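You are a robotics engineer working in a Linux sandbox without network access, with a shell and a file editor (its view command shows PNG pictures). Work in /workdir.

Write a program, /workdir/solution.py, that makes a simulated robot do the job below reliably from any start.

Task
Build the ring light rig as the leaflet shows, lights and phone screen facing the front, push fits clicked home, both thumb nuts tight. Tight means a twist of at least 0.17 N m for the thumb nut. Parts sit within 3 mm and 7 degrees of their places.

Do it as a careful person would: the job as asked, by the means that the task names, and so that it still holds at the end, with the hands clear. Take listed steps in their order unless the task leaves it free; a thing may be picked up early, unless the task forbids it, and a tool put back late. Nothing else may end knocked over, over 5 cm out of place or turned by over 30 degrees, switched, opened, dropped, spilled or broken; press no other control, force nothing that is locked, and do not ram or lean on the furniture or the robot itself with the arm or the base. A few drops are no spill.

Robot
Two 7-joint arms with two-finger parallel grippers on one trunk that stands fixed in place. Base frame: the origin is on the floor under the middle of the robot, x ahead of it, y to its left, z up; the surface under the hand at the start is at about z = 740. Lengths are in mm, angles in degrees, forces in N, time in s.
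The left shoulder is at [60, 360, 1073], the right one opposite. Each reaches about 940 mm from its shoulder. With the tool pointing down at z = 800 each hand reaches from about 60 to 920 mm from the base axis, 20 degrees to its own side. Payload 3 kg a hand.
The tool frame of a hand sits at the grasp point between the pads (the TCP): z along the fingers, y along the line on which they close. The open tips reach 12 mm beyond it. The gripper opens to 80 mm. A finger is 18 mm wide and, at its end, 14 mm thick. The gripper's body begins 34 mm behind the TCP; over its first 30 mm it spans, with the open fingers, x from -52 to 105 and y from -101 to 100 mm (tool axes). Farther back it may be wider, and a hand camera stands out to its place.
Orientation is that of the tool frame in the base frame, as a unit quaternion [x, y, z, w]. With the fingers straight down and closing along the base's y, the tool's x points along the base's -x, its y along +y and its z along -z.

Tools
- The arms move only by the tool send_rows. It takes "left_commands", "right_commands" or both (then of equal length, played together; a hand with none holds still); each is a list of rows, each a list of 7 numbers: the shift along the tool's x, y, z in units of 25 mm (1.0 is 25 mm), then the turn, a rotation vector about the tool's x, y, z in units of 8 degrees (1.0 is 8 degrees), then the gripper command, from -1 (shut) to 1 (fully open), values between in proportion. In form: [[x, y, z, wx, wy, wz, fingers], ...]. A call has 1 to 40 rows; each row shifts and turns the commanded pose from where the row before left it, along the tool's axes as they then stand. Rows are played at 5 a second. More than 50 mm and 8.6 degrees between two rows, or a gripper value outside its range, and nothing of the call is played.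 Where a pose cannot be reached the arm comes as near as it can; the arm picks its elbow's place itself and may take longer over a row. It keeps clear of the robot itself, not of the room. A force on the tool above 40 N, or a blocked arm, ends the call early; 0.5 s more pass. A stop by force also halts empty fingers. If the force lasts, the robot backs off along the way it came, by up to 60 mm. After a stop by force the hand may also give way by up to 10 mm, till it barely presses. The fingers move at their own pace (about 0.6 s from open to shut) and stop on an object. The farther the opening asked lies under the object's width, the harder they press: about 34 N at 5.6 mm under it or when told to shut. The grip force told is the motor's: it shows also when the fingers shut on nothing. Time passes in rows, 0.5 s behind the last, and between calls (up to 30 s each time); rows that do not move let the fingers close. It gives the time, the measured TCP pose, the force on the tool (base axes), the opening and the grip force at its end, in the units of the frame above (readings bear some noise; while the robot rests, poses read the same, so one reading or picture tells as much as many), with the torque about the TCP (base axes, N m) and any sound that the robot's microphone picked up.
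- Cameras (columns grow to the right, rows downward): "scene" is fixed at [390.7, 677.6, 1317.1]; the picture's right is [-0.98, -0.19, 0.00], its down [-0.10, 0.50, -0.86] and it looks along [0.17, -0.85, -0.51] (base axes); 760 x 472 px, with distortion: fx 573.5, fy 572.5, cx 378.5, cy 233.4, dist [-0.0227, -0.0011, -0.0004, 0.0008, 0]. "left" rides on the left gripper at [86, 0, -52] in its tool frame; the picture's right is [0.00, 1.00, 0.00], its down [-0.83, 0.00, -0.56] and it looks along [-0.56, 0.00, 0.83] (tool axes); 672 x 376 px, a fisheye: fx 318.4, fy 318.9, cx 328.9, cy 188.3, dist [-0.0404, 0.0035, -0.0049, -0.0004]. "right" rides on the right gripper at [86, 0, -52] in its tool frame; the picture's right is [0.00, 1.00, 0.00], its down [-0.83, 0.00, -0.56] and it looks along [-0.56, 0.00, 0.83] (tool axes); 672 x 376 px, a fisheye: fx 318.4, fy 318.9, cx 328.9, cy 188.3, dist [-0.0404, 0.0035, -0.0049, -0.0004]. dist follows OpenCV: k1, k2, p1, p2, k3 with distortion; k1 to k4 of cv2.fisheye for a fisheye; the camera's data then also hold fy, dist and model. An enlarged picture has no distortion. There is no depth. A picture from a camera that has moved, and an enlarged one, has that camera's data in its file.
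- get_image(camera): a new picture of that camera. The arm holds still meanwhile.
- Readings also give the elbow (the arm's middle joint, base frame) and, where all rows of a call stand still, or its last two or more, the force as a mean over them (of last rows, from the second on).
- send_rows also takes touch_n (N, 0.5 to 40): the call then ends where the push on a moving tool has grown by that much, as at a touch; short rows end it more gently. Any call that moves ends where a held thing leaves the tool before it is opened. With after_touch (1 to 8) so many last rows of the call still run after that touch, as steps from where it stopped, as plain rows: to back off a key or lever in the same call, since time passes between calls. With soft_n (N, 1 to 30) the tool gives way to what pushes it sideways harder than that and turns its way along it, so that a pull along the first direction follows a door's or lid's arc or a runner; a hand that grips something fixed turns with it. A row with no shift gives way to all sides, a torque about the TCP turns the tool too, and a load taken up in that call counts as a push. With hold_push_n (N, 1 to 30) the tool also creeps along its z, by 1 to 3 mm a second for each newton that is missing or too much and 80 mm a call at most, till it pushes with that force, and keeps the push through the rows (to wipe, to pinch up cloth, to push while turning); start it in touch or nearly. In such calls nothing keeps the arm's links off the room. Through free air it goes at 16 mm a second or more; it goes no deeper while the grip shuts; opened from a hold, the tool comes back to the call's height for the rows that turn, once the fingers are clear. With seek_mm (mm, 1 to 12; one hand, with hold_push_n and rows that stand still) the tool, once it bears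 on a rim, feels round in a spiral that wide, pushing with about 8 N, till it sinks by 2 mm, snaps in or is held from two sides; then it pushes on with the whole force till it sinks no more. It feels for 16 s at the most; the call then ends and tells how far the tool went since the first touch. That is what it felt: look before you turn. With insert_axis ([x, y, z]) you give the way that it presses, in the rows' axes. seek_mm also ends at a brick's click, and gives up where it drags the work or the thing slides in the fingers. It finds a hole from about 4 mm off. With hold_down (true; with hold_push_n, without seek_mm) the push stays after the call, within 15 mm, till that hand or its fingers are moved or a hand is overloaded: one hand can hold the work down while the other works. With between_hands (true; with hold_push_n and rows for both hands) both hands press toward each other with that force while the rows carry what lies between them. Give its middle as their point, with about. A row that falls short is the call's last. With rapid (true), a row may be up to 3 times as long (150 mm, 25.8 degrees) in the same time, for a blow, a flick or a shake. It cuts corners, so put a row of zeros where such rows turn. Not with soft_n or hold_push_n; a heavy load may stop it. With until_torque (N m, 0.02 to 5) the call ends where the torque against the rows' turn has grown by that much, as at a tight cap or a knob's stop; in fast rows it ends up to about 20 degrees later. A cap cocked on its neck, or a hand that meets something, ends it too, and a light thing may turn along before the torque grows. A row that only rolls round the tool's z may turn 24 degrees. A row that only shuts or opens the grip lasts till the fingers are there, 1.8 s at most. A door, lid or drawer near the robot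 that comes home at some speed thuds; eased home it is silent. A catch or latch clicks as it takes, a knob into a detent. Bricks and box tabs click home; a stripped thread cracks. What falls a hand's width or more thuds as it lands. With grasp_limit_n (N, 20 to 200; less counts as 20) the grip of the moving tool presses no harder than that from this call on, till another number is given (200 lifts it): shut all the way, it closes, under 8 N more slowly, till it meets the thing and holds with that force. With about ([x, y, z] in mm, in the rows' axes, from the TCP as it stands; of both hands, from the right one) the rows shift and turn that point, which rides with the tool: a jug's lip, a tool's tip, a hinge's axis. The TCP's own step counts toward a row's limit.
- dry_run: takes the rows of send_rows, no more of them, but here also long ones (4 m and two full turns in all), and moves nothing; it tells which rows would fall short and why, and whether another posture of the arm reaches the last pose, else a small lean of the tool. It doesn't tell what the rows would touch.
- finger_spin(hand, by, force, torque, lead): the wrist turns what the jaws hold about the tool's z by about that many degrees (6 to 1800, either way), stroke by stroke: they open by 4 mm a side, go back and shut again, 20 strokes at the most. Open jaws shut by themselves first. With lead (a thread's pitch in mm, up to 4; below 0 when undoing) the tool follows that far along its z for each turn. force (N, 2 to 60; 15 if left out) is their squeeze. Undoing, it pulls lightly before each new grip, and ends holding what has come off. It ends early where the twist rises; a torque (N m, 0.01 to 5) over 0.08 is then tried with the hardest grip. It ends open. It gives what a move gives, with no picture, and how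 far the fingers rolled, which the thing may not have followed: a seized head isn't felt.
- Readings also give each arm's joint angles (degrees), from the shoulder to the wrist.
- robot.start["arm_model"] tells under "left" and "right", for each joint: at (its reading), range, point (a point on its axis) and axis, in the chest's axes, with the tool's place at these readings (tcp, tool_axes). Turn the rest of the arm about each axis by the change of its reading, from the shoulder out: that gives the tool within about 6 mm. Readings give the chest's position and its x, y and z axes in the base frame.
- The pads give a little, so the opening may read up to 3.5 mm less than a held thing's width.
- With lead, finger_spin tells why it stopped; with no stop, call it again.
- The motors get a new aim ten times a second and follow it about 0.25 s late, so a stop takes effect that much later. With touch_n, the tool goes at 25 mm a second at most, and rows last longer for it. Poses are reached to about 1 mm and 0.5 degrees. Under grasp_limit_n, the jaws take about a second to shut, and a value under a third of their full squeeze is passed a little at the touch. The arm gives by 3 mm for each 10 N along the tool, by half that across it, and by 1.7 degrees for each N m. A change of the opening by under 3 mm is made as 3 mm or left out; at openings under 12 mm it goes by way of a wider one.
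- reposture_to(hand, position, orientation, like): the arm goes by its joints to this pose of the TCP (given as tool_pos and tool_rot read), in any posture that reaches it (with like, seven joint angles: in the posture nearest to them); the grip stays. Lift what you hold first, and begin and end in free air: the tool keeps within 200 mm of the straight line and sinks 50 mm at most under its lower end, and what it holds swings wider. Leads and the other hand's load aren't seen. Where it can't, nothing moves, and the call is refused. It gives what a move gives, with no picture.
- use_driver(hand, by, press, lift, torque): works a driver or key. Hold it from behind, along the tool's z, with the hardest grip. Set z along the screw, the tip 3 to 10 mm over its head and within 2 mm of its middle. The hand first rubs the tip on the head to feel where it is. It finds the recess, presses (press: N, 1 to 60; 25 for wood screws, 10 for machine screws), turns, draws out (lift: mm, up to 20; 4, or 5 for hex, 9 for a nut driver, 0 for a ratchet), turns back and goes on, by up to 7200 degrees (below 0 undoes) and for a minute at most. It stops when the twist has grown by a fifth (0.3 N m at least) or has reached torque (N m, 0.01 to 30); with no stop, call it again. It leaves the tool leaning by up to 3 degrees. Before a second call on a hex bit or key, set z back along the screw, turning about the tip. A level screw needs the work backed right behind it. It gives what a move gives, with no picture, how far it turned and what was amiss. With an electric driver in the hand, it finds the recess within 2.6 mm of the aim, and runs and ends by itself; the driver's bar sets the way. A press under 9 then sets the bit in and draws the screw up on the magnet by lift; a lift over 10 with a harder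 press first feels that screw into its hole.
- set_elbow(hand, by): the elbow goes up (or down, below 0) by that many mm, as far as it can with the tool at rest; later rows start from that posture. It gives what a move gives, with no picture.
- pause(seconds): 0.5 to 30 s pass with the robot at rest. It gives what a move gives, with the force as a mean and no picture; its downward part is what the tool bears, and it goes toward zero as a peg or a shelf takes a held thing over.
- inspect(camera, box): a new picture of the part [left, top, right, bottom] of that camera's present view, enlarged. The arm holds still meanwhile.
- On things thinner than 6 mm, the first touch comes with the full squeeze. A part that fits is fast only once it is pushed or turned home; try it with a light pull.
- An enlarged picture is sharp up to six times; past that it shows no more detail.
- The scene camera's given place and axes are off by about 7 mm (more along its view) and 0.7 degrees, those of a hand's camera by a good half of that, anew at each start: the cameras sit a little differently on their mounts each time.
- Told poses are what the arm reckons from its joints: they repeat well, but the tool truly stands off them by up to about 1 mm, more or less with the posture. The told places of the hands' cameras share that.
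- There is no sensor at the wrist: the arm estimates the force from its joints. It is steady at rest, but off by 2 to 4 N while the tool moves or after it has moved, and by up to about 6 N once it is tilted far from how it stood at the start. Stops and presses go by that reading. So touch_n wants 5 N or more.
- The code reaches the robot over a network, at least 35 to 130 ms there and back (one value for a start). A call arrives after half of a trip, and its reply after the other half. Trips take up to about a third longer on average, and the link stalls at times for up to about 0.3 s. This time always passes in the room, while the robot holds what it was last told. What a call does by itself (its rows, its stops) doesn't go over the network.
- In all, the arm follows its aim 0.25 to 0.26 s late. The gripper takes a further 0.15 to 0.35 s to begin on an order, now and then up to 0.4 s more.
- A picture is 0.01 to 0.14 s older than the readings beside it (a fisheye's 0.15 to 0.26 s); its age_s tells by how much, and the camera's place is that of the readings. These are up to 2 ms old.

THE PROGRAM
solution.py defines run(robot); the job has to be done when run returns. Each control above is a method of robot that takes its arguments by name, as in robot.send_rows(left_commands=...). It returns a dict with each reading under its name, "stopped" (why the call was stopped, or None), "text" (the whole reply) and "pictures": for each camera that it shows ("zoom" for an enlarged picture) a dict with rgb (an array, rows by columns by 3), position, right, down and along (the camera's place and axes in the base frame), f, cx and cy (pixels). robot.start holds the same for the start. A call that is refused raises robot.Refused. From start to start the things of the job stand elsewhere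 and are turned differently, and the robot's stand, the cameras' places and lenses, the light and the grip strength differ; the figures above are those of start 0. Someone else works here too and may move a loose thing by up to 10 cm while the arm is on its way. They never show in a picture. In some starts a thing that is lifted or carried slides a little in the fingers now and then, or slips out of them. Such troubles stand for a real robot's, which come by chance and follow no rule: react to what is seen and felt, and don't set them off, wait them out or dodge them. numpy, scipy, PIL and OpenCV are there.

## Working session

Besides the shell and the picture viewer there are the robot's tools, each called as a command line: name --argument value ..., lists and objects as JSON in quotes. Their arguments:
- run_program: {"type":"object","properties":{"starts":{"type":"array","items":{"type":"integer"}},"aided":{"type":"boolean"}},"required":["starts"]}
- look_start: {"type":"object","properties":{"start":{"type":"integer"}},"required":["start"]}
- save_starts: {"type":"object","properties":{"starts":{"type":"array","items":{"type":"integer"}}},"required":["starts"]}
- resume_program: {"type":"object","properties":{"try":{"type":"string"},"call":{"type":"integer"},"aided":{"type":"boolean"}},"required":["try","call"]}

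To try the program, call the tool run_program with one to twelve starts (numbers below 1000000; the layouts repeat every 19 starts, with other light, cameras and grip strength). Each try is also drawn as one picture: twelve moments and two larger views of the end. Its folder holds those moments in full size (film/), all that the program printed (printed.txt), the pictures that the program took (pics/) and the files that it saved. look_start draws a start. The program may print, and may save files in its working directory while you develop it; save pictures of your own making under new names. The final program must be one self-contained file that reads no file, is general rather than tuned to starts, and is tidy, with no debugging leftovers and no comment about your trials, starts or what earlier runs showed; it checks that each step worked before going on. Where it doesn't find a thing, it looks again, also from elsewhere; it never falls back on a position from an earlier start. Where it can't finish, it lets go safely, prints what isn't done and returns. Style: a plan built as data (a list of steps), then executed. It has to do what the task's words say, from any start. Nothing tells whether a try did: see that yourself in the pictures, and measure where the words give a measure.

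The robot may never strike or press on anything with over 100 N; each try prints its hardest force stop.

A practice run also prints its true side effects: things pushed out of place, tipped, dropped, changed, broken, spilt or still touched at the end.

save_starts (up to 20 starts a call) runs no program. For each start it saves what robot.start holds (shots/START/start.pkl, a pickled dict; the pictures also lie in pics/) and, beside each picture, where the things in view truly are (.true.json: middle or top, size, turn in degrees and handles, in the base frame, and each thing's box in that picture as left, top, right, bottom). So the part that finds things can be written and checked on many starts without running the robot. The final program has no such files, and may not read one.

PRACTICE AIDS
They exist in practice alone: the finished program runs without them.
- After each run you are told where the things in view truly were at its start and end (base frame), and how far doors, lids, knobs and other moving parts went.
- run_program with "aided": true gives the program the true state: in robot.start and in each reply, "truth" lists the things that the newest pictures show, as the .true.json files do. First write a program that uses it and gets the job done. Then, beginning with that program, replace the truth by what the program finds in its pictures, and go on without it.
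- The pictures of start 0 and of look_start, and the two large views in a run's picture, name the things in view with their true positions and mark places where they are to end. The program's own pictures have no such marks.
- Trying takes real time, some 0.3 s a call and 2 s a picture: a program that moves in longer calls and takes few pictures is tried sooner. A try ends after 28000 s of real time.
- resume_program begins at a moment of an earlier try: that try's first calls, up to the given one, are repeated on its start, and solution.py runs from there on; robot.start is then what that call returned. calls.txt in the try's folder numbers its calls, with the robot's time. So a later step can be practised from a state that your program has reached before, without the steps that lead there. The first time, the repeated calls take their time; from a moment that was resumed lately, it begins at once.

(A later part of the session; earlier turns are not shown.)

```bash
cd /workdir && cat src/50_cell.py src/65_looking.py
```

```text
# ---------------------------------------------------------------------------------------------
# The robot, and what it believes about the room
# ---------------------------------------------------------------------------------------------

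class Thing:
    """A thing in the room. Its pose is None for as long as it is not known. Once mounted it is part of the rig,
    and rocks if it rides on the cross bar."""

    def __init__(self, name, kind):
        self.name, self.kind, self.pose = name, kind, None
        self.mounted = self.rocks = self.clicked = False
        self.bad_grasps = []


class Arm:
    """One arm with its hand and camera. While it holds a load, `grasp` is the tool's pose in the load's frame,
    and `sure` tells whether that can be trusted."""

    def __init__(self, cell, side):
        self.cell, self.side, self.model = cell, side, Kinematics(cell.reading, side)
        self.mount, self.wood = np.eye(4), None
        self.wide = View(cell.reading["pictures"][side], side, self.mount, None, np.zeros(3))
        self.opening, self.load, self.grasp, self.held_width, self.sure = 80.0, None, None, 0.0, True

    def read(self, name):
        return np.array(self.cell.reading[f"{self.side}_{name}"], float)

    @property
    def other(self):
        return self.cell.arms[1 - SIDES.index(self.side)]

    @property
    def tool(self):
        return pose(self.read("tool_pos"), Rotation.from_quat(self.read("tool_rot")).as_matrix())

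    @property
    def joints(self):
        return self.read("joint angles")

    @property
    def width(self):
        return float(self.read("grip_width"))

    def balls(self, q=None, tools=None):
        """The balls of arm and hand in these postures, or in the present one."""
        if q is None:
            centres, radii = self.balls(self.joints[None], self.tool)
            return centres[0], radii
        return joined(self.model.balls(q), hand_balls(self.model.forward(q) if tools is None else tools, self.width))

    def rows(self, goals, step, swing):
        """Rows that take the tool along straight lines through these poses."""
        rows, now = [], self.tool
        for goal in goals:
            twist = to_twist(inverse(now) @ goal)
            count = int(np.ceil(max(np.linalg.norm(twist[:3]) / step, np.linalg.norm(twist[3:]) / swing, 0.1)))
            for k in range(count):
                along = twist[:3] @ turn(twist[3:] * k / count)[:3, :3]
                rows.append([*along / count / 25, *twist[3:] / count / 8, self.opening / 40 - 1])
            now = goal
        return np.array(rows).tolist()

    def move(self, *goals, step=25.0, swing=6.0, **options):
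        """Moves through these poses; tells whether it was stopped on the way."""
        rows = self.rows(goals, step, swing)
        for first in range(0, len(rows), 40):
            if self.cell.call("send_rows", **{f"{self.side}_commands": rows[first:first + 40]}, **options)["stopped"]:
                return not self.cell.faint_hold() or self.move(goals[-1], step=step, swing=swing, **options)
        return False

    def glide(self, *goals, step=25.0):
        """Moves through poses that should be in free air."""
        if self.move(*goals, step=step):
            raise Trouble(f"the {self.side} arm was stopped: {self.cell.reading['stopped']}")

    def reposture(self, goal, q, halvings=3):
        """Turns the joints to a posture; in two halves if the robot refuses to go there at once."""
        try:
            self.cell.call("reposture_to", hand=self.side, position=goal[:3, 3].tolist(), like=q.tolist(),
                           orientation=Rotation.from_matrix(goal[:3, :3]).as_quat().tolist())
        except Refusal:
            if not halvings:
                raise
            middle = (self.joints + q) / 2
            self.reposture(self.model.forward(middle)[0], middle, halvings - 1)
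            self.reposture(goal, q, halvings - 1)
        if self.cell.faint_hold():
            self.reposture(goal, q, halvings)
        if self.cell.reading["stopped"]:
            raise Trouble(f"the {self.side} arm was stopped: {self.cell.reading['stopped']}")

    def grip(self, opening):
        self.opening = float(np.clip(opening, 0, 80))
        self.move(self.tool)

    def feels(self, width, force=3.0):
        """Whether the fingers press on something that is about this wide."""
        return self.read("finger_force") > force and width - 5 < self.width < width + 3

    def take(self, thing, grasp, width):
        """Shuts the fingers on a thing that is this wide between them; on a soft one so little that it stays round."""
        if thing.kind.soft:
            self.grip(width)
        self.grip(width - 3.5 if thing.kind.soft else 0)
        if not self.feels(width, 0.25 if thing.kind.soft else 3):
            missed = self.width
            self.grip(width + 16)
            raise Trouble(f"the fingers shut to {missed:.0f} mm and did not find the {thing.name}")
        self.load, self.grasp, self.held_width, self.sure = thing, grasp, self.width, True

    def release(self, opening):
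        self.load = None
        self.grip(opening)

    def look(self, points=None):
        """A picture of the hand's camera: the whole view, or enlarged around these points."""
        self.cell.rest()
        if points is None:
            return self.view(self.cell.robot.get_image(camera=self.side)["pictures"][self.side])
        pixels = self.wide.pixels(apply(inverse(self.tool @ CAMERA @ self.mount), points))
        low, high = np.clip(pixels.min(0), 0, self.wide.size), np.clip(pixels.max(0), 0, self.wide.size)
        half = np.clip(np.max(high - low) / 2 + 8, 56, 180)
        middle = np.clip((low + high) / 2, half, self.wide.size - half)
        box = np.r_[middle - half, middle + half].round().astype(int).tolist()
        return self.view(self.cell.robot.inspect(camera=self.side, box=box)["pictures"]["zoom"])

    def view(self, picture):
        return View(picture, self.side, self.mount, joined(self.balls(), self.other.balls()), self.wood)


class Cell:
    """The robot at its table."""

    def __init__(self, robot, things):
        self.robot, self.reading, self.things = robot, robot.start, things
        self.moving, self.clicks, self.pops = False, 0, 0
        self.arms = [Arm(self, side) for side in SIDES]
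        self.table = np.array([(300.0, -950.0), (1000.0, 550.0)])
        self.unexplored = [(Shape([box((300, 1000), (-950, 550), (TABLE, 910), "wood"),
                                   box((760, 1000), (-600, 300), (TABLE, 1010), "wood")], step=100), np.eye(4))]

    def call(self, control, **arguments):
        """Calls the robot and keeps track of what its hands hold."""
        try:
            self.reading, self.moving = getattr(self.robot, control)(**arguments), control != "pause"
        except self.robot.Refused as refusal:
            raise Refusal(f"the robot refused: {refusal}") from None
        trace_call(self, control, arguments)  # dev
        self.clicks += "snap" in str(self.reading.get("heard"))
        self.pops += "pop" in str(self.reading.get("heard"))
        for arm in self.arms:
            load = arm.load
            if load and not load.kind.soft and (arm.read("finger_force") < 3 or arm.width < 0.6 * arm.held_width - 1):
                arm.load = load.pose = None
                raise Trouble(f"the {load.name} slipped out of the fingers")
            if load:
                load.pose = arm.tool @ inverse(arm.grasp)
        return self.reading

    def faint_hold(self):
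        """Whether the last call ended only because the light hold on a soft load could no longer be felt."""
        return "left the tool" in str(self.reading["stopped"]) and any(arm.load.kind.soft for arm in self.arms if arm.load)

    def rest(self):
        if self.moving:
            self.call("pause", seconds=0.5)

    def placed(self, skip=()):
        return [thing for thing in self.things.values() if thing.pose is not None and thing not in skip]

    def rig(self, skip=()):
        return [thing for thing in self.placed(skip) if thing.mounted]

    def missing(self):
        return [thing for thing in self.things.values() if thing.pose is None and thing.name != "phone rest"]

    def holder(self, thing):
        return next((arm for arm in self.arms if arm.load is thing), None)

    def shapes(self, skip=()):
        return [(thing.kind.hull, thing.pose) for thing in self.placed(skip)]

    def obstacles(self, skip=()):
        return self.shapes(skip) + self.unexplored

    def room(self, centres, radii, skip=(), enough=15):
        """For each set of balls its distance from the things and from the wall behind the table."""
        wall = np.min(self.table[1, 0] - centres[..., 0] - radii, 1)
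        return np.minimum(wall, clearance(centres, radii, self.obstacles(skip), enough))


def above_table(centres, radii):
    return np.min(centres[..., 2] - radii, 1) - TABLE


def before_robot(centres, radii):
    return np.min(centres[..., 0] - radii, 1) - 170


# ---------------------------------------------------------------------------------------------
# Looking
# ---------------------------------------------------------------------------------------------

# Hand, the camera's position, the spot it looks at, and where the bottom of its picture points.
LOOKOUTS = [
    ("right", (620, -580, 1190), (590, -480, TABLE), -X),
    ("left", (620, 230, 1190), (590, 100, TABLE), -X),
    ("left", (300, 150, 1190), (600, 80, TABLE), X),
    ("right", (620, -200, 1190), (610, -220, TABLE), -X),
    ("right", (300, -400, 1190), (660, -330, TABLE), X),
]
MORE_LOOKOUTS = [
    ("left", (480, 0, 1170), (780, -100, TABLE), X),
    ("right", (480, -600, 1120), (780, -500, TABLE), X),
    ("left", (480, 400, 1120), (760, 250, TABLE), X),
]
SUPPORT, GOOD_SUPPORT = 0.25, 0.45


def look_from(cell, lookouts):
    views = []
    for side, position, spot, down in lookouts:
        arm = cell.arms[SIDES.index(side)]
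        tool = pose(position, axes(np.subtract(spot, position), down)) @ inverse(CAMERA)
        try:
            travel(arm, tool, arm.model.postures([tool])[0][0])
        except Trouble as trouble:
            print(f"A look is left out: {trouble}")
        views.append(arm.look())
    return views


def calibrate(cell, views, reach, spread=10.0):
    """Fits all that was found, and the hand cameras' mounts, to the views; gives the views corrected."""
    things = [thing for thing in cell.placed() if thing.kind.pinches]
    guesses = [lying(thing.kind, thing.pose, spread) for thing in things]
    result = fit(guesses, views, cell.shapes(things), reach, (0.5, 0.05), (4, 0.5))
    for thing, T in zip(things, result.poses):
        thing.pose = levelled(T, thing.pose, thing.kind.shape.middle)
    for arm, twist in zip(cell.arms, result.mounts):
        arm.mount = arm.mount @ from_twist(twist)
    return [view.moved(result.mounts[SIDES.index(view.side)]) for view in views]


def close_looks(eye, landmark):
    """Two pictures from near above a thing, with the camera turned differently."""
    views = []
    for _ in range(2):
        found = vantages(eye, apply(landmark.pose, landmark.kind.shape.middle), (55, 75), (190, 230))
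        across = (found.tool @ CAMERA)[:, :3, 0]
        take_up(eye, found, found.camera[:, 2] / 100 + sum(4 * across @ view.camera[:3, 0] for view in views))
        views.append(eye.look())
    return views


def find(cell, thing, views, area=None, shake=(1, 0.15)):
    """Searches the views for a thing lying on the table or on the base."""
    floors = (TABLE,) if cell.unexplored or not thing.kind.light else (TABLE, TABLE + 20)
    search = Search(thing.kind, views, cell.shapes([thing]), cell.table)
    thing.pose = search.at_rest(cell.table if area is None else area, floors, shake)
    if thing.name == "phone" and thing.pose is not None and thing.pose[2, 2] > 0.9:
        cell.things["phone rest"].pose = thing.pose @ shift(z=TABLE - thing.pose[2, 3])


def explore(cell, step):
    """Finds the table and all things on it, the large ones first, and calibrates the hand cameras on them."""
    views = look_from(cell, LOOKOUTS)
    for arm in cell.arms:
        arm.wood = np.mean([view.wood for view in views if view.side == arm.side], 0)
    cell.table = find_table(views)
    for more in ([], MORE_LOOKOUTS):
        if cell.missing():
            views += look_from(cell, more)
        for thing in cell.missing():
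            find(cell, thing, views, shake=(1, 0.15) if cell.placed() else (3, 0.4))
            if thing.name in ("base", "cross bar") and thing.pose is not None:
                views = calibrate(cell, views, 10)
    if cell.missing():
        raise Trouble("not found: " + ", ".join(thing.name for thing in cell.missing()))
    calibrate(cell, views, 4)
    cell.unexplored = []
    trace_survey(cell, views)  # dev
    views = []
    for eye, landmark in zip(cell.arms, ("cross bar", "base")):
        views += close_looks(eye, cell.things[landmark])
    calibrate(cell, views, 8, spread=2.0)
    trace_survey(cell, views)  # dev


def look_around(cell):
    """Finds what is lost, and whatever else no longer lies where it did."""
    views = []
    for lookouts in (LOOKOUTS, MORE_LOOKOUTS):
        views += look_from(cell, lookouts)
        for thing in cell.placed():
            if thing.kind.pinches and not thing.mounted:
                search = Search(thing.kind, views, cell.shapes([thing]), cell.table)
                thing.pose = search.best([thing.pose], 4, least=0.33)
        for thing in cell.missing():
            find(cell, thing, views)
        trace_survey(cell, views)  # dev
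        if not cell.missing():
            return
    raise Trouble("not found: " + ", ".join(thing.name for thing in cell.missing()))


def around(thing, margin=10.0):
    """The corners of a box around a thing."""
    shape = thing.kind.shape
    return apply(thing.pose, np.array(list(itertools.product(*zip(shape.low - margin, shape.high + margin)))))


def locate(arm, thing):
    """Measures a loose thing before the hand, and searches if it is gone. Tells whether it lay where expected."""
    cell, before = arm.cell, thing.pose
    view = arm.look(around(thing))
    found = Search(thing.kind, [view], cell.shapes([thing]), cell.table).best([before], 5, (0.5, 0.05), 0.33)
    trace_look(cell, [view], [thing], [found], "locate")  # dev
    if found is not None and max(apart(found, before)) < 7:
        thing.pose = found
        return True
    views = [view, arm.look()]
    find(cell, thing, views, apply(before, thing.kind.shape.middle)[:2] + np.array([[-170], [170]]))
    trace_look(cell, views, [thing], [thing.pose], "search")  # dev
    if thing.pose is None:
        raise Trouble(f"the {thing.name} is no longer where it was")
    thing.pose = thing.kind.twin(thing.pose, before)
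    return max(apart(thing.pose, before)) < 7


def in_fingers(arm, spread):
    """The guess that the load is about where it was, but for sliding between the pads."""
    return Guess(arm.load.kind.shape, arm.load.pose, arm.tool, np.array([spread, 0.6, spread, 1.0, spread, 1.0]))


def both_look(cell, points):
    return [arm.look(points) for arm in cell.arms]


def cube(centre, half):
    return centre + half * np.array(list(itertools.product((-1, 1), repeat=3)))


def move_rig(cell, move):
    for thing in cell.rig():
        thing.pose = move @ thing.pose


def find_rig(cell, views):
    """Searches for the base near where it was, and moves the whole rig along."""
    base = cell.things["base"]
    search = Search(base.kind, views, cell.shapes(cell.rig()), cell.table)
    found = search.at_rest(base.pose[:2, 3] + np.array([[-170], [170]]))
    if found is not None and max(apart(found, base.pose)) > 5:
        move_rig(cell, found @ inverse(base.pose))


def fit_on_rig(cell, views, part, guesses, host, reach):
    """Fits a part, from the best of some guesses, and its host. The rig is first fitted as one body, with the cross
    bar rocked this way and that, for it has play on the column; then the host is let loose a little."""
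    rig, bar = cell.rig([part]), cell.things["cross bar"]
    loose, wholes = cell.shapes(rig + [part]), []
    for angle in (0, -1.4, 1.4, -2.8, 2.8) if bar in rig else (0,):
        rock = bar.pose @ turn(Y, angle) @ inverse(bar.pose)
        shapes = [(thing.kind.shape, rock @ thing.pose if thing.rocks else thing.pose) for thing in rig]
        wholes.append(Guess(*shapes.pop(rig.index(host)), host.pose, np.array([3, 3, 0.5, 0.2, 0.2, 2]), shapes))
    whole = max(wholes, key=lambda body: fit([guesses[0], body], views, loose, reach).support[1])
    guess, first = max([(guess, fit([guess, whole], views, loose, reach)) for guess in guesses], key=lambda pair: pair[1].support[0])
    move = first.poses[1] @ inverse(whole.pose)
    tilt = 1.0 if host is bar else 0.05
    alone = Guess(host.kind.shape, first.poses[1], first.poses[1] @ pose(host.kind.shape.middle), np.array([1, 1, 1, tilt, tilt, 1]))
    result = fit([guess._replace(pose=first.poses[0]), alone], views, loose + [(shape, move @ T) for shape, T in whole.riders], 3)
    trace_look(cell, views, [part, host], result.poses, f"fit {first.support.round(2)} {result.support.round(2)}")  # dev
    if result.support[1] > SUPPORT:
        move_rig(cell, levelled(move @ host.pose, host.pose) @ inverse(host.pose))
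    return result


def slides(arm, views):
    """Guesses at how the load may have slid and turned, without leaving the pads."""
    kind = arm.load.kind
    search = Search(kind, views, arm.cell.shapes([arm.load]), arm.cell.table)
    starts = np.array([arm.tool @ shift(x, 0, z) @ turn(Y, a) for x in (-6, 6) for z in (-6, 6) for a in range(-60, 61, 20)])
    poses = search.climb(starts @ inverse(arm.grasp), starts, np.eye(6)[[0, 2, 4]])
    poses = poses[kind.hull.distance((inverse(poses) @ arm.tool)[:, :3, 3]) < 12]
    return [in_fingers(arm, 6)._replace(pose=T) for T in poses[search.leading(poses, 4)]] if len(poses) else []


def measure(arm, host, focus, reach):
    """Measures with both cameras how the load sits in the fingers; gives the host's pose as it is now."""
    cell, load = arm.cell, arm.load
    views = both_look(cell, np.vstack([cube(focus, 40), cube(arm.tool[:3, 3], 10)])) + both_look(cell, None)
    result = fit_on_rig(cell, views, load, [in_fingers(arm, 4)], host, reach)
    if result.support[0] < GOOD_SUPPORT:
        result = fit_on_rig(cell, views, load, [in_fingers(arm, 4), *slides(arm, views)], host, reach)
    if result.support[1] < SUPPORT:
        find_rig(cell, [eye.look() for eye in cell.arms])
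        raise Trouble(f"the {host.name} cannot be made out")
    if result.support[0] < SUPPORT + 0.1:
        arm.sure = False
        raise Trouble(f"the {load.name} cannot be made out in the fingers")
    load.pose, arm.grasp = result.poses[0], inverse(result.poses[0]) @ arm.tool
    return result.poses[1]
```

```bash
cd /workdir && cat src/60_planning.py src/80_plan.py
```

```text
# ---------------------------------------------------------------------------------------------
# Planning ways through the air
# ---------------------------------------------------------------------------------------------

MARGIN = 22.0


def freedom(arm, q):
    """For each posture how far the arm and its load are from everything else, up to a little over MARGIN."""
    cell, tools = arm.cell, arm.model.forward(q)
    hand, least = hand_balls(tools, arm.width), np.inf
    if arm.load:
        points = apply(tools @ inverse(arm.grasp), arm.load.kind.outer_points)
        hand = joined(hand, (points, np.zeros(points.shape[1])))
        least = points[..., 0].mean(1) - cell.table[0, 0]
    balls = joined(arm.model.balls(q), hand)
    return np.minimum(least, np.min([cell.room(*balls, [arm.load], MARGIN + 5), above_table(*balls), before_robot(*hand),
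                                     ball_gap(*balls, arm.other.balls()) - 10], 0))


def leg_is_clear(arm, a, b, free_a, free_b):
    """Whether the arm may turn its joints evenly from a to b; near a tight end less room will do."""
    rough = arm.balls(np.linspace(a, b, 9))[0]
    length = np.linalg.norm(np.diff(rough, axis=0), axis=2).max(1).sum()
    share = np.linspace(0, 1, 3 + int(length / 18))[1:-1]
    needed = np.minimum(MARGIN - 4, np.minimum(free_a + 0.1 * share * length, free_b + 0.1 * (1 - share) * length) - 4)
    return all(np.all(freedom(arm, a + np.outer(share[k::4], b - a)) >= needed[k::4]) for k in range(min(4, len(share))))


def way_points(arm, start, goal, rng):
    """Postures above and between two others."""
    share = np.r_[np.zeros(16), np.ones(16), rng.random(60)]
    lift = np.r_[np.tile([25, 50, 80, 120, 160, 200, 250, 300], 4), rng.uniform(20, 320, 60)]
    inward = np.r_[np.tile(np.repeat([0, 0.25], 8), 2), rng.uniform(0, 0.4, 60)]
    seeds = start + np.outer(share, goal - start)
    tools = arm.model.forward(seeds)
    tools[:, :2, 3] += inward[:, None] * ((400, arm.model.shoulder[1]) - tools[:, :2, 3])
    tools[32:, :2, 3] += rng.normal(0, 50, (60, 2))
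    tools[:, 2, 3] = np.minimum(tools[:, 2, 3] + lift, 1280)
    return arm.model.solve(tools, seeds, 14, relax=0.0)[0]


def find_way(arm, goal, rng):
    """The postures by which the arm gets to the goal soonest, keeping a load low; or None."""
    q = np.vstack([arm.joints, goal, way_points(arm, arm.joints, goal, rng)])
    free = freedom(arm, q)
    if free[1] < 2:
        return None
    keep = (free >= MARGIN) | (np.arange(len(q)) < 2)
    q, free = q[keep], free[keep]
    height = arm.model.forward(q)[:, 2, 3] - TABLE
    cost = (1 + cdist(q, q) / 60) * (1 + np.maximum.outer(height, height) / (150 if arm.load else 1500))
    clear = set()
    for _ in range(120):
        total, before = dijkstra(cost, indices=0, return_predecessors=True)
        if np.isinf(total[1]):
            return None
        way = [1]
        while way[0]:
            way.insert(0, before[way[0]])
        for a, b in zip(way, way[1:]):
            if (a, b) not in clear and not leg_is_clear(arm, q[a], q[b], free[a], free[b]):
                cost[a, b] = cost[b, a] = np.inf
                break
            clear.add((a, b))
        else:
            return q[way]
    return None


def stages(arm, a, b):
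    """The postures up to b that keep each of the robot's own moves close to a straight line."""
    path = arm.model.forward(np.linspace(a, b, 9))[:, :3, 3]
    bulge = np.linalg.norm(path - np.linspace(path[0], path[-1], 9), axis=1).max()
    if bulge < 100 and path[:, 2].min() > path[[0, -1], 2].min() - 25 and np.abs(b - a).max() < 150:
        return [b]
    return stages(arm, a, (a + b) / 2) + stages(arm, (a + b) / 2, b)


def reach_for(arm, goal, q, tries=2):
    """Takes the tool to the goal, in a posture like q, if a way there is clear of everything; tells whether."""
    q, rng = arm.model.solve(goal[None], q, 12, relax=0.0)[0][0], np.random.default_rng(0)
    if max(apart(arm.tool, goal)) < 1.5 and np.abs(q - arm.joints).max() < 25:
        return True
    for _ in range(tries):
        way = find_way(arm, q, rng)
        if way is not None:
            for via in [stage for a, b in zip(way, way[1:]) for stage in stages(arm, a, b)][:-1]:
                arm.reposture(arm.model.forward(via)[0], via)
            arm.reposture(goal, q)
            return True
    return False


def travel(arm, goal, q):
    """Takes the tool to the goal, in a posture like q; the other hand makes room if it has to."""
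    if not reach_for(arm, goal, q, tries=1):
        if not arm.other.load:
            park(arm.other)
        if not reach_for(arm, goal, q, tries=4):
            raise Trouble(f"the {arm.side} arm finds no clear way")


def park(arm):
    """Takes an empty hand up and out to its own side; tells whether it got there."""
    goal = pose((380, 1.3 * arm.model.shoulder[1], 1120), axes(-Z, Y))
    return reach_for(arm, goal, arm.model.postures([goal])[0][0], tries=4)


# ---------------------------------------------------------------------------------------------
# Choosing grasps
# ---------------------------------------------------------------------------------------------

Holds = namedtuple("Holds", "number grasp width place q cost")
Sweep = namedtuple("Sweep", "spare rise back rolls", defaults=[(0,)])
Task = namedtuple("Task", "thing goal sweep")
Route = namedtuple("Route", "cost arm hold")
Vantages = namedtuple("Vantages", "tool camera q cost")
Exchange = namedtuple("Exchange", "cost at grasp width giver_q taker_q")
PICKING, LAYING = Sweep(spare=16, rise=40, back=70), Sweep(spare=12, rise=35, back=60)
HANDOVER, LAYING_ANEW = 6.0, 30.0


def sweep_poses(tools, sweep):
    """Where a sweep takes the tool: rolled, drawn back, and risen."""
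    return ([tools @ turn(Z, roll) for roll in sweep.rolls] + [tools @ shift(z=-sweep.back * k / 3) for k in (1, 2, 3)]
            + [shift(z=sweep.rise * k / 2) @ tools for k in (1, 2)])


def holds(arm, thing, places, grasps, sweep, lenient=False):
    """The ways in which the arm can hold a thing at one of these places. The fingers must be able to open by
    sweep.spare there, and the hand to rise, to draw back and to roll as far as the sweep says."""
    cell, (place, number) = arm.cell, np.indices((len(places), len(grasps.poses))).reshape(2, -1)
    gap, most_strain = (0.0, 14) if lenient else (2.0, 8)
    tools = places[place] @ grasps.poses[number]
    tilt, slant = np.degrees(np.arccos(np.clip(-tools[:, 2, 2], -1, 1))), np.abs(tools[:, 2, 1])
    cost = grasps.costs[number] + (tilt / 55) ** 2 + 8 * slant * (1 - slant)
    found = Holds(number, grasps.poses[number], grasps.widths[number], places[place], tools, cost)
    reach = np.linalg.norm(tools[:, :3, 3] - 207 * tools[:, :3, 2] - arm.model.shoulder, axis=1)
    found = pick_out(found, (tilt < 110) & (reach < 800))
    least = np.full(len(found.cost), 12.0)
    for k in range(len(sweep.rolls) + 5):
        centres, radii = hand_balls(sweep_poses(found.place @ found.grasp, sweep)[k], np.minimum(found.width + sweep.spare, 80))
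        radii = radii + 4 * (radii > 11)
        keep = (above_table(centres, radii) > 0.85 * gap) & (before_robot(centres, radii) > 0)
        least[keep] = np.minimum(least[keep], cell.room(centres[keep], radii, [thing], 12))
        found, least = pick_out(found, keep & (least > gap)), least[keep & (least > gap)]
    q, strain = arm.model.postures(found.place @ found.grasp)
    found = pick_out(found._replace(q=q, cost=found.cost + strain + 2 * (1 - least / 12) ** 2), strain < most_strain)
    for k in {0, len(sweep.rolls) - 1, -3, -1}:
        q, reached = arm.model.solve(sweep_poses(found.place @ found.grasp, sweep)[k], found.q, 10, relax=0.0)
        balls = arm.model.balls(q)
        free = np.minimum(cell.room(*balls, [thing]), above_table(*balls))
        found = pick_out(found, reached & (free > 8 + 2 * gap) & (arm.model.strain(q) < most_strain + 1))
    return pick_out(found, np.argsort(found.cost))


def best_per_grasp(found):
    """The cheapest hold of each grasp, in the order of their costs."""
    return pick_out(found, np.sort(np.unique(found.number, return_index=True)[1]))


def picks(arm, thing):
    """The holds by which the arm can lift a thing from where it lies; those that have failed cost more."""
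    grasps, twins = thing.kind.grasps, thing.pose @ thing.kind.symmetry
    flat = np.abs((twins[:, None] @ grasps.poses)[..., 2, 1]) < 0.2
    found = holds(arm, thing, twins[flat.any(1)], pick_out(grasps, flat.any(0)), PICKING)
    tools, cost = found.place @ found.grasp, found.cost.copy()
    cost[np.abs(tools[:, 2, 1]) > 0.2] = np.inf
    cost += [3 * alike(tool, thing.bad_grasps, 15) for tool in tools]
    found = found._replace(number=np.flatnonzero(flat.any(0))[found.number], cost=cost)
    return best_per_grasp(pick_out(found, np.argsort(cost)[:np.isfinite(cost).sum()]))


def puts(arm, task, grasps=None):
    """The holds by which the arm can put a task's thing at its goal: of these grasps, or of the one that it has."""
    places = task.goal @ task.thing.kind.symmetry
    return holds(arm, task.thing, places, grasps or present_grasp(arm), task.sweep, lenient=grasps is None)


def present_grasp(arm):
    return Grasps(arm.grasp[None], np.array([arm.held_width]), np.zeros(1))


def exchange(giver, thing, grasp, width, wanted):
    """How a giver with this grasp can hand a thing over so that the taker has one of the wanted holds; or None."""
    taker, cell, rng = giver.other, giver.cell, np.random.default_rng(0)
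    seconds = (thing.kind.symmetry[:, None] @ wanted.grasp).reshape(-1, 4, 4)
    widths, cost = np.tile(wanted.width, len(thing.kind.symmetry)), np.tile(wanted.cost, len(thing.kind.symmetry))
    given = joined(*[(centres[0], radii) for back in (0, 20, 40, 60)
                     for centres, radii in [hand_balls(grasp @ shift(z=-back), min(width + 10, 80))]])
    for back in (0, 20, 45):
        gap = ball_gap(*hand_balls(seconds @ shift(z=-back), np.minimum(widths + 14, 80)), given)
        seconds, widths, cost = seconds[gap > 3], widths[gap > 3], (cost + np.clip(1 - gap / 15, 0, 1))[gap > 3]
    if not len(cost):
        return None
    cost = cost + seconds[:, :3, 2] @ grasp[:3, 2]
    pair = rng.choice(np.argsort(cost)[:40], 6000)
    at = np.tile(np.eye(4), (len(pair), 1, 1))
    at[:, :3, :3] = Rotation.random(len(pair), rng).as_matrix()
    at[:, :3, 3] = rng.uniform((cell.table[0, 0] + 70, -220, 860), (cell.table[0, 0] + 260, 220, 1100), (len(pair), 3))
    at = at @ shift(*-grasp[:3, 3])
    tools, toward = {giver: at @ grasp, taker: at @ seconds[pair]}, -np.sign(giver.model.shoulder[1])
    keep = np.all([(T[:, 2, 2] < 0.1) & (T[:, 0, 2] > -0.5) for T in tools.values()], 0)
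    keep = np.flatnonzero(keep & (toward * (tools[giver][:, 1, 2] - tools[taker][:, 1, 2]) > 0.5))[:400]
    at, pair, total, q = at[keep], pair[keep], cost[pair[keep]] + at[keep, 2, 3] / 150 - 6, {}
    points = apply(at, thing.kind.outer_points)
    free = np.minimum(cell.room(points, np.zeros(points.shape[1]), [thing], 40), above_table(points, 0))
    for arm in tools:
        tools[arm] = tools[arm][keep]
        q[arm], strain = arm.model.postures(tools[arm])
        back, reached = arm.model.solve(tools[arm] @ shift(z=-70), q[arm], 10, relax=0.0)
        for balls in arm.balls(q[arm]), arm.balls(back):
            free = np.min([free, cell.room(*balls, [thing], 40), above_table(*balls)], 0)
        total = np.where(reached, total + strain, np.inf)
    for k in np.argsort(np.where(free > 30, total, np.inf))[:30]:
        arms = [arm.model.balls(q[arm][k]) for arm in (giver, taker)]
        wholes = [(centres[0], radii) for arm in (taker, giver) for centres, radii in [arm.balls(q[arm][k][None])]]
        if free[k] > 30 and total[k] < 30 and min(ball_gap(*links, whole)[0] for links, whole in zip(arms, wholes)) > 40:
            return Exchange(total[k], at[k], seconds[pair[k]], widths[pair[k]], q[giver][k], q[taker][k])
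    return None


def route(cell, task):
    """The cheapest way to get a task's thing to its goal: directly, by a handover or by laying it down anew."""
    best, options = Route(np.inf, None, None), {arm: picks(arm, task.thing) for arm in cell.arms}
    for arm, found in options.items():
        if len(found.cost) and found.cost[0] + LAYING_ANEW < best.cost:
            best = Route(found.cost[0] + LAYING_ANEW, arm, pick_out(found, 0))
    for arm, found in options.items():
        for first in range(0, len(found.cost), 24):
            some = pick_out(found, slice(first, first + 24))
            if some.cost[0] > best.cost - 0.3:
                break
            ends = puts(arm, task, Grasps(some.grasp, some.width, some.cost))
            if len(ends.cost) and ends.cost[0] < best.cost:
                best = Route(ends.cost[0], arm, pick_out(some, ends.number[0]))
    for arm, found in options.items():
        if best.cost > HANDOVER + 3 and len(found.cost) and task.thing.kind.light:
            wanted, tried = best_per_grasp(puts(arm.other, task, task.thing.kind.grasps)), []
            for hold in (pick_out(found, k) for k in range(len(found.cost) * bool(len(wanted.cost)))):
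                if len(tried) < 10 and hold.cost + wanted.cost[0] + HANDOVER < best.cost and not alike(hold.grasp, tried, 25):
                    tried.append(hold.grasp)
                    meeting = exchange(arm, task.thing, hold.grasp, hold.width, wanted)
                    if meeting and hold.cost + meeting.cost + HANDOVER < best.cost:
                        best = Route(hold.cost + meeting.cost + HANDOVER, arm, hold)
    return best


def alike(T, others, within):
    """Whether one of the other poses is within so many mm and degrees of this one."""
    return any(max(apart(T, other)) < within for other in others)


def free_spots(cell, thing, turned, wish):
    """Poses on the table, turned in one of these ways, at which the thing is clear of all else; those near the
    wished position and with room about them come first."""
    spots = np.mgrid[tuple(slice(low, high, 15) for low, high in cell.table.T)].reshape(2, -1).T
    spots = np.array([shift(x, y, TABLE) for x, y in spots[np.argsort(np.linalg.norm(spots - wish, axis=1))[:2000]]])
    poses = (spots[:, None] @ turned).reshape(-1, 4, 4)
    points = thing.kind.outer_points[::2]
    poses = poses[inside(cell.table, apply(poses, points), 15).all(1)]
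    room = np.concatenate([cell.room(apply(part, points), np.zeros(len(points)), [thing], 40)
                           for part in np.array_split(poses, 1 + len(poses) // 1000)])
    cost = np.linalg.norm(poses[:, :2, 3] - wish, axis=1) / 100 + 3 * (1 - room / 40) ** 2
    return poses[room > 12][np.argsort(cost[room > 12])]


def vantages(eye, focus, elevations, distances, ahead=()):
    """The poses from which a free hand's camera faces the focus, its present one among them if it does. They keep
    clear of the other arm, also when that goes on to the tool poses ahead."""
    cell, worker = eye.cell, eye.other
    centres, radii = worker.balls(worker.model.solve(np.array([worker.tool, *ahead]), worker.joints, 10, relax=0.0)[0])
    busy = centres.reshape(-1, 3), np.tile(radii, len(centres))
    tools = [eye.tool] * bool(angle_between(apply(inverse(eye.tool @ CAMERA), focus), Z) < 18)
    for azimuth, elevation, far in itertools.product(range(0, 360, 20), elevations, distances):
        outward = (turn(Z, azimuth) @ turn(Y, -elevation))[:3, 0]
        camera = pose(focus + far * outward, axes(-outward, Z))
        tools += [camera @ turn(Z, roll) @ inverse(CAMERA) for roll in (0, 50, -50, 100, -100, 180)]
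    tools = np.array(tools)
    hand = hand_balls(tools, eye.width)
    tools = tools[np.min([cell.room(*hand, enough=40), above_table(*hand), before_robot(*hand), ball_gap(*hand, busy) - 20], 0) > 30]
    q, strain = eye.model.postures(tools)
    links = eye.model.balls(q)
    free = np.min([cell.room(*links, enough=40), above_table(*links), ball_gap(*links, busy) - 20], 0)
    found = Vantages(tools, (tools @ CAMERA)[:, :3, 3], q, strain + np.linalg.norm(q - eye.joints, axis=1) / 150)
    return pick_out(found, (free > 30) & np.isfinite(strain))


def take_up(eye, found, cost):
    """Takes a camera to the cheapest of some vantages that it can get to."""
    cost = found.cost + cost
    for _ in range(min(6, len(cost))):
        best = np.argmin(cost)
        if reach_for(eye, found.tool[best], found.q[best]):
            return
        cost = cost + 5 * (np.linalg.norm(found.q - found.q[best], axis=1) < 70)
    raise Trouble(f"the {eye.side} camera finds no place to look from")


def watch(eye, focus, subjects, ahead=()):
    """Takes a free hand's camera to where it sees these things near the focus, from another side than the other
    hand's camera does."""
    found, busy = vantages(eye, focus, (12, 28, 48), (220, 320, 450), ahead), eye.other.balls()
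    first, shapes = unit((eye.other.tool @ CAMERA)[:3, 3] - focus), eye.cell.shapes()
    cost = np.linalg.norm(found.camera - focus, axis=1) / 200 + 1 / (1.01 - (unit(found.camera - focus) @ first) ** 2)
    cameras, which = np.unique(found.camera.round(), axis=0, return_inverse=True)
    for thing in subjects:
        points = apply(thing.pose, thing.kind.hull.skin + thing.kind.hull.skin_normal)
        points = points[np.argsort(np.linalg.norm(points - focus, axis=1))[:300]]
        seen = np.array([in_sight(points[::max(1, len(points) // 40)], camera, busy, shapes).mean() for camera in cameras])
        cost -= 1.5 * np.log(0.01 + seen[which])
    take_up(eye, found, cost)


# ---------------------------------------------------------------------------------------------
# The plan
# ---------------------------------------------------------------------------------------------

# All things, in the order in which they are searched for.
THINGS = [("base", base), ("leaflet", leaflet), ("ring light", ring_light), ("cross bar", bar), ("phone", phone),
          ("microphone holder", holder), ("phone cradle", cradle), ("fill light", fill_light),
          ("microphone", microphone), ("foam windshield", foam), ("first thumb nut", thumb_nut),
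          ("second thumb nut", thumb_nut), ("column", column), ("phone rest", phone_rest)]

# A part goes on its host, at `seat` in the host's frame, coming straight down over the last `depth` mm.
Step = namedtuple("Step", "skill part host seat depth", defaults=[None, None, None])
PLAN = [
    Step(explore, "table"),
    Step(stand, "base"),
    Step(push_on, "column", "base", (0, 10, 20), 22),
    Step(set_on, "cross bar", "column", (0, 0, 90), 34),
    Step(set_on, "microphone holder", "cross bar", (-70, 0, 12), 19),
    Step(set_on, "fill light", "cross bar", (70, 0, 12), 19),
    Step(screw_on, "first thumb nut", "cross bar", (-70, 0, 18), 13),
    Step(screw_on, "second thumb nut", "cross bar", (70, 0, 18), 13),
    Step(push_on, "microphone", "microphone holder", (-56, 0, 6), 26),
    Step(slip_on, "foam windshield", "microphone", (0, 0, 45), 26),
    Step(push_on, "ring light", "column", (0, 0, 102), 22),
    Step(clamp_on, "phone cradle", "cross bar", (0, -52, 12), 18),
    Step(ease_on, "phone", "phone cradle", (0, 0, 26), 28),
]
TRIES = 5


def carry_out(cell, step):
    """Tries a step until it has worked; tells whether it has."""
    for _ in range(TRIES):
        try:
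            if cell.missing() and not cell.unexplored:
                look_around(cell)
            step.skill(cell, step)
            return True
        except Trouble as trouble:
            print(f"{step.part}: {trouble}")
    return False


def finish(cell):
    """Lays down what the hands still hold, and takes them clear."""
    for arm in cell.arms:
        try:
            if arm.load:
                put_aside(arm)
        except Trouble as trouble:
            print(trouble)
    for arm in 2 * cell.arms:
        try:
            park(arm)
        except Trouble as trouble:
            print(trouble)


def run(robot):
    cell = Cell(robot, {name: Thing(name, kind()) for name, kind in THINGS})
    todo = list(PLAN)
    while Dev.resume and trace_step(cell, todo[0]): todo.pop(0)  # dev
    for step in list(todo):
        if trace_step(cell, step): return  # dev
        if carry_out(cell, step):
            todo.remove(step)
        elif not (step.host and cell.things[step.part].mounted):
            break
    finish(cell)
    print("Not done: " + ", ".join(step.part for step in todo) if todo else "The rig is built.")
```

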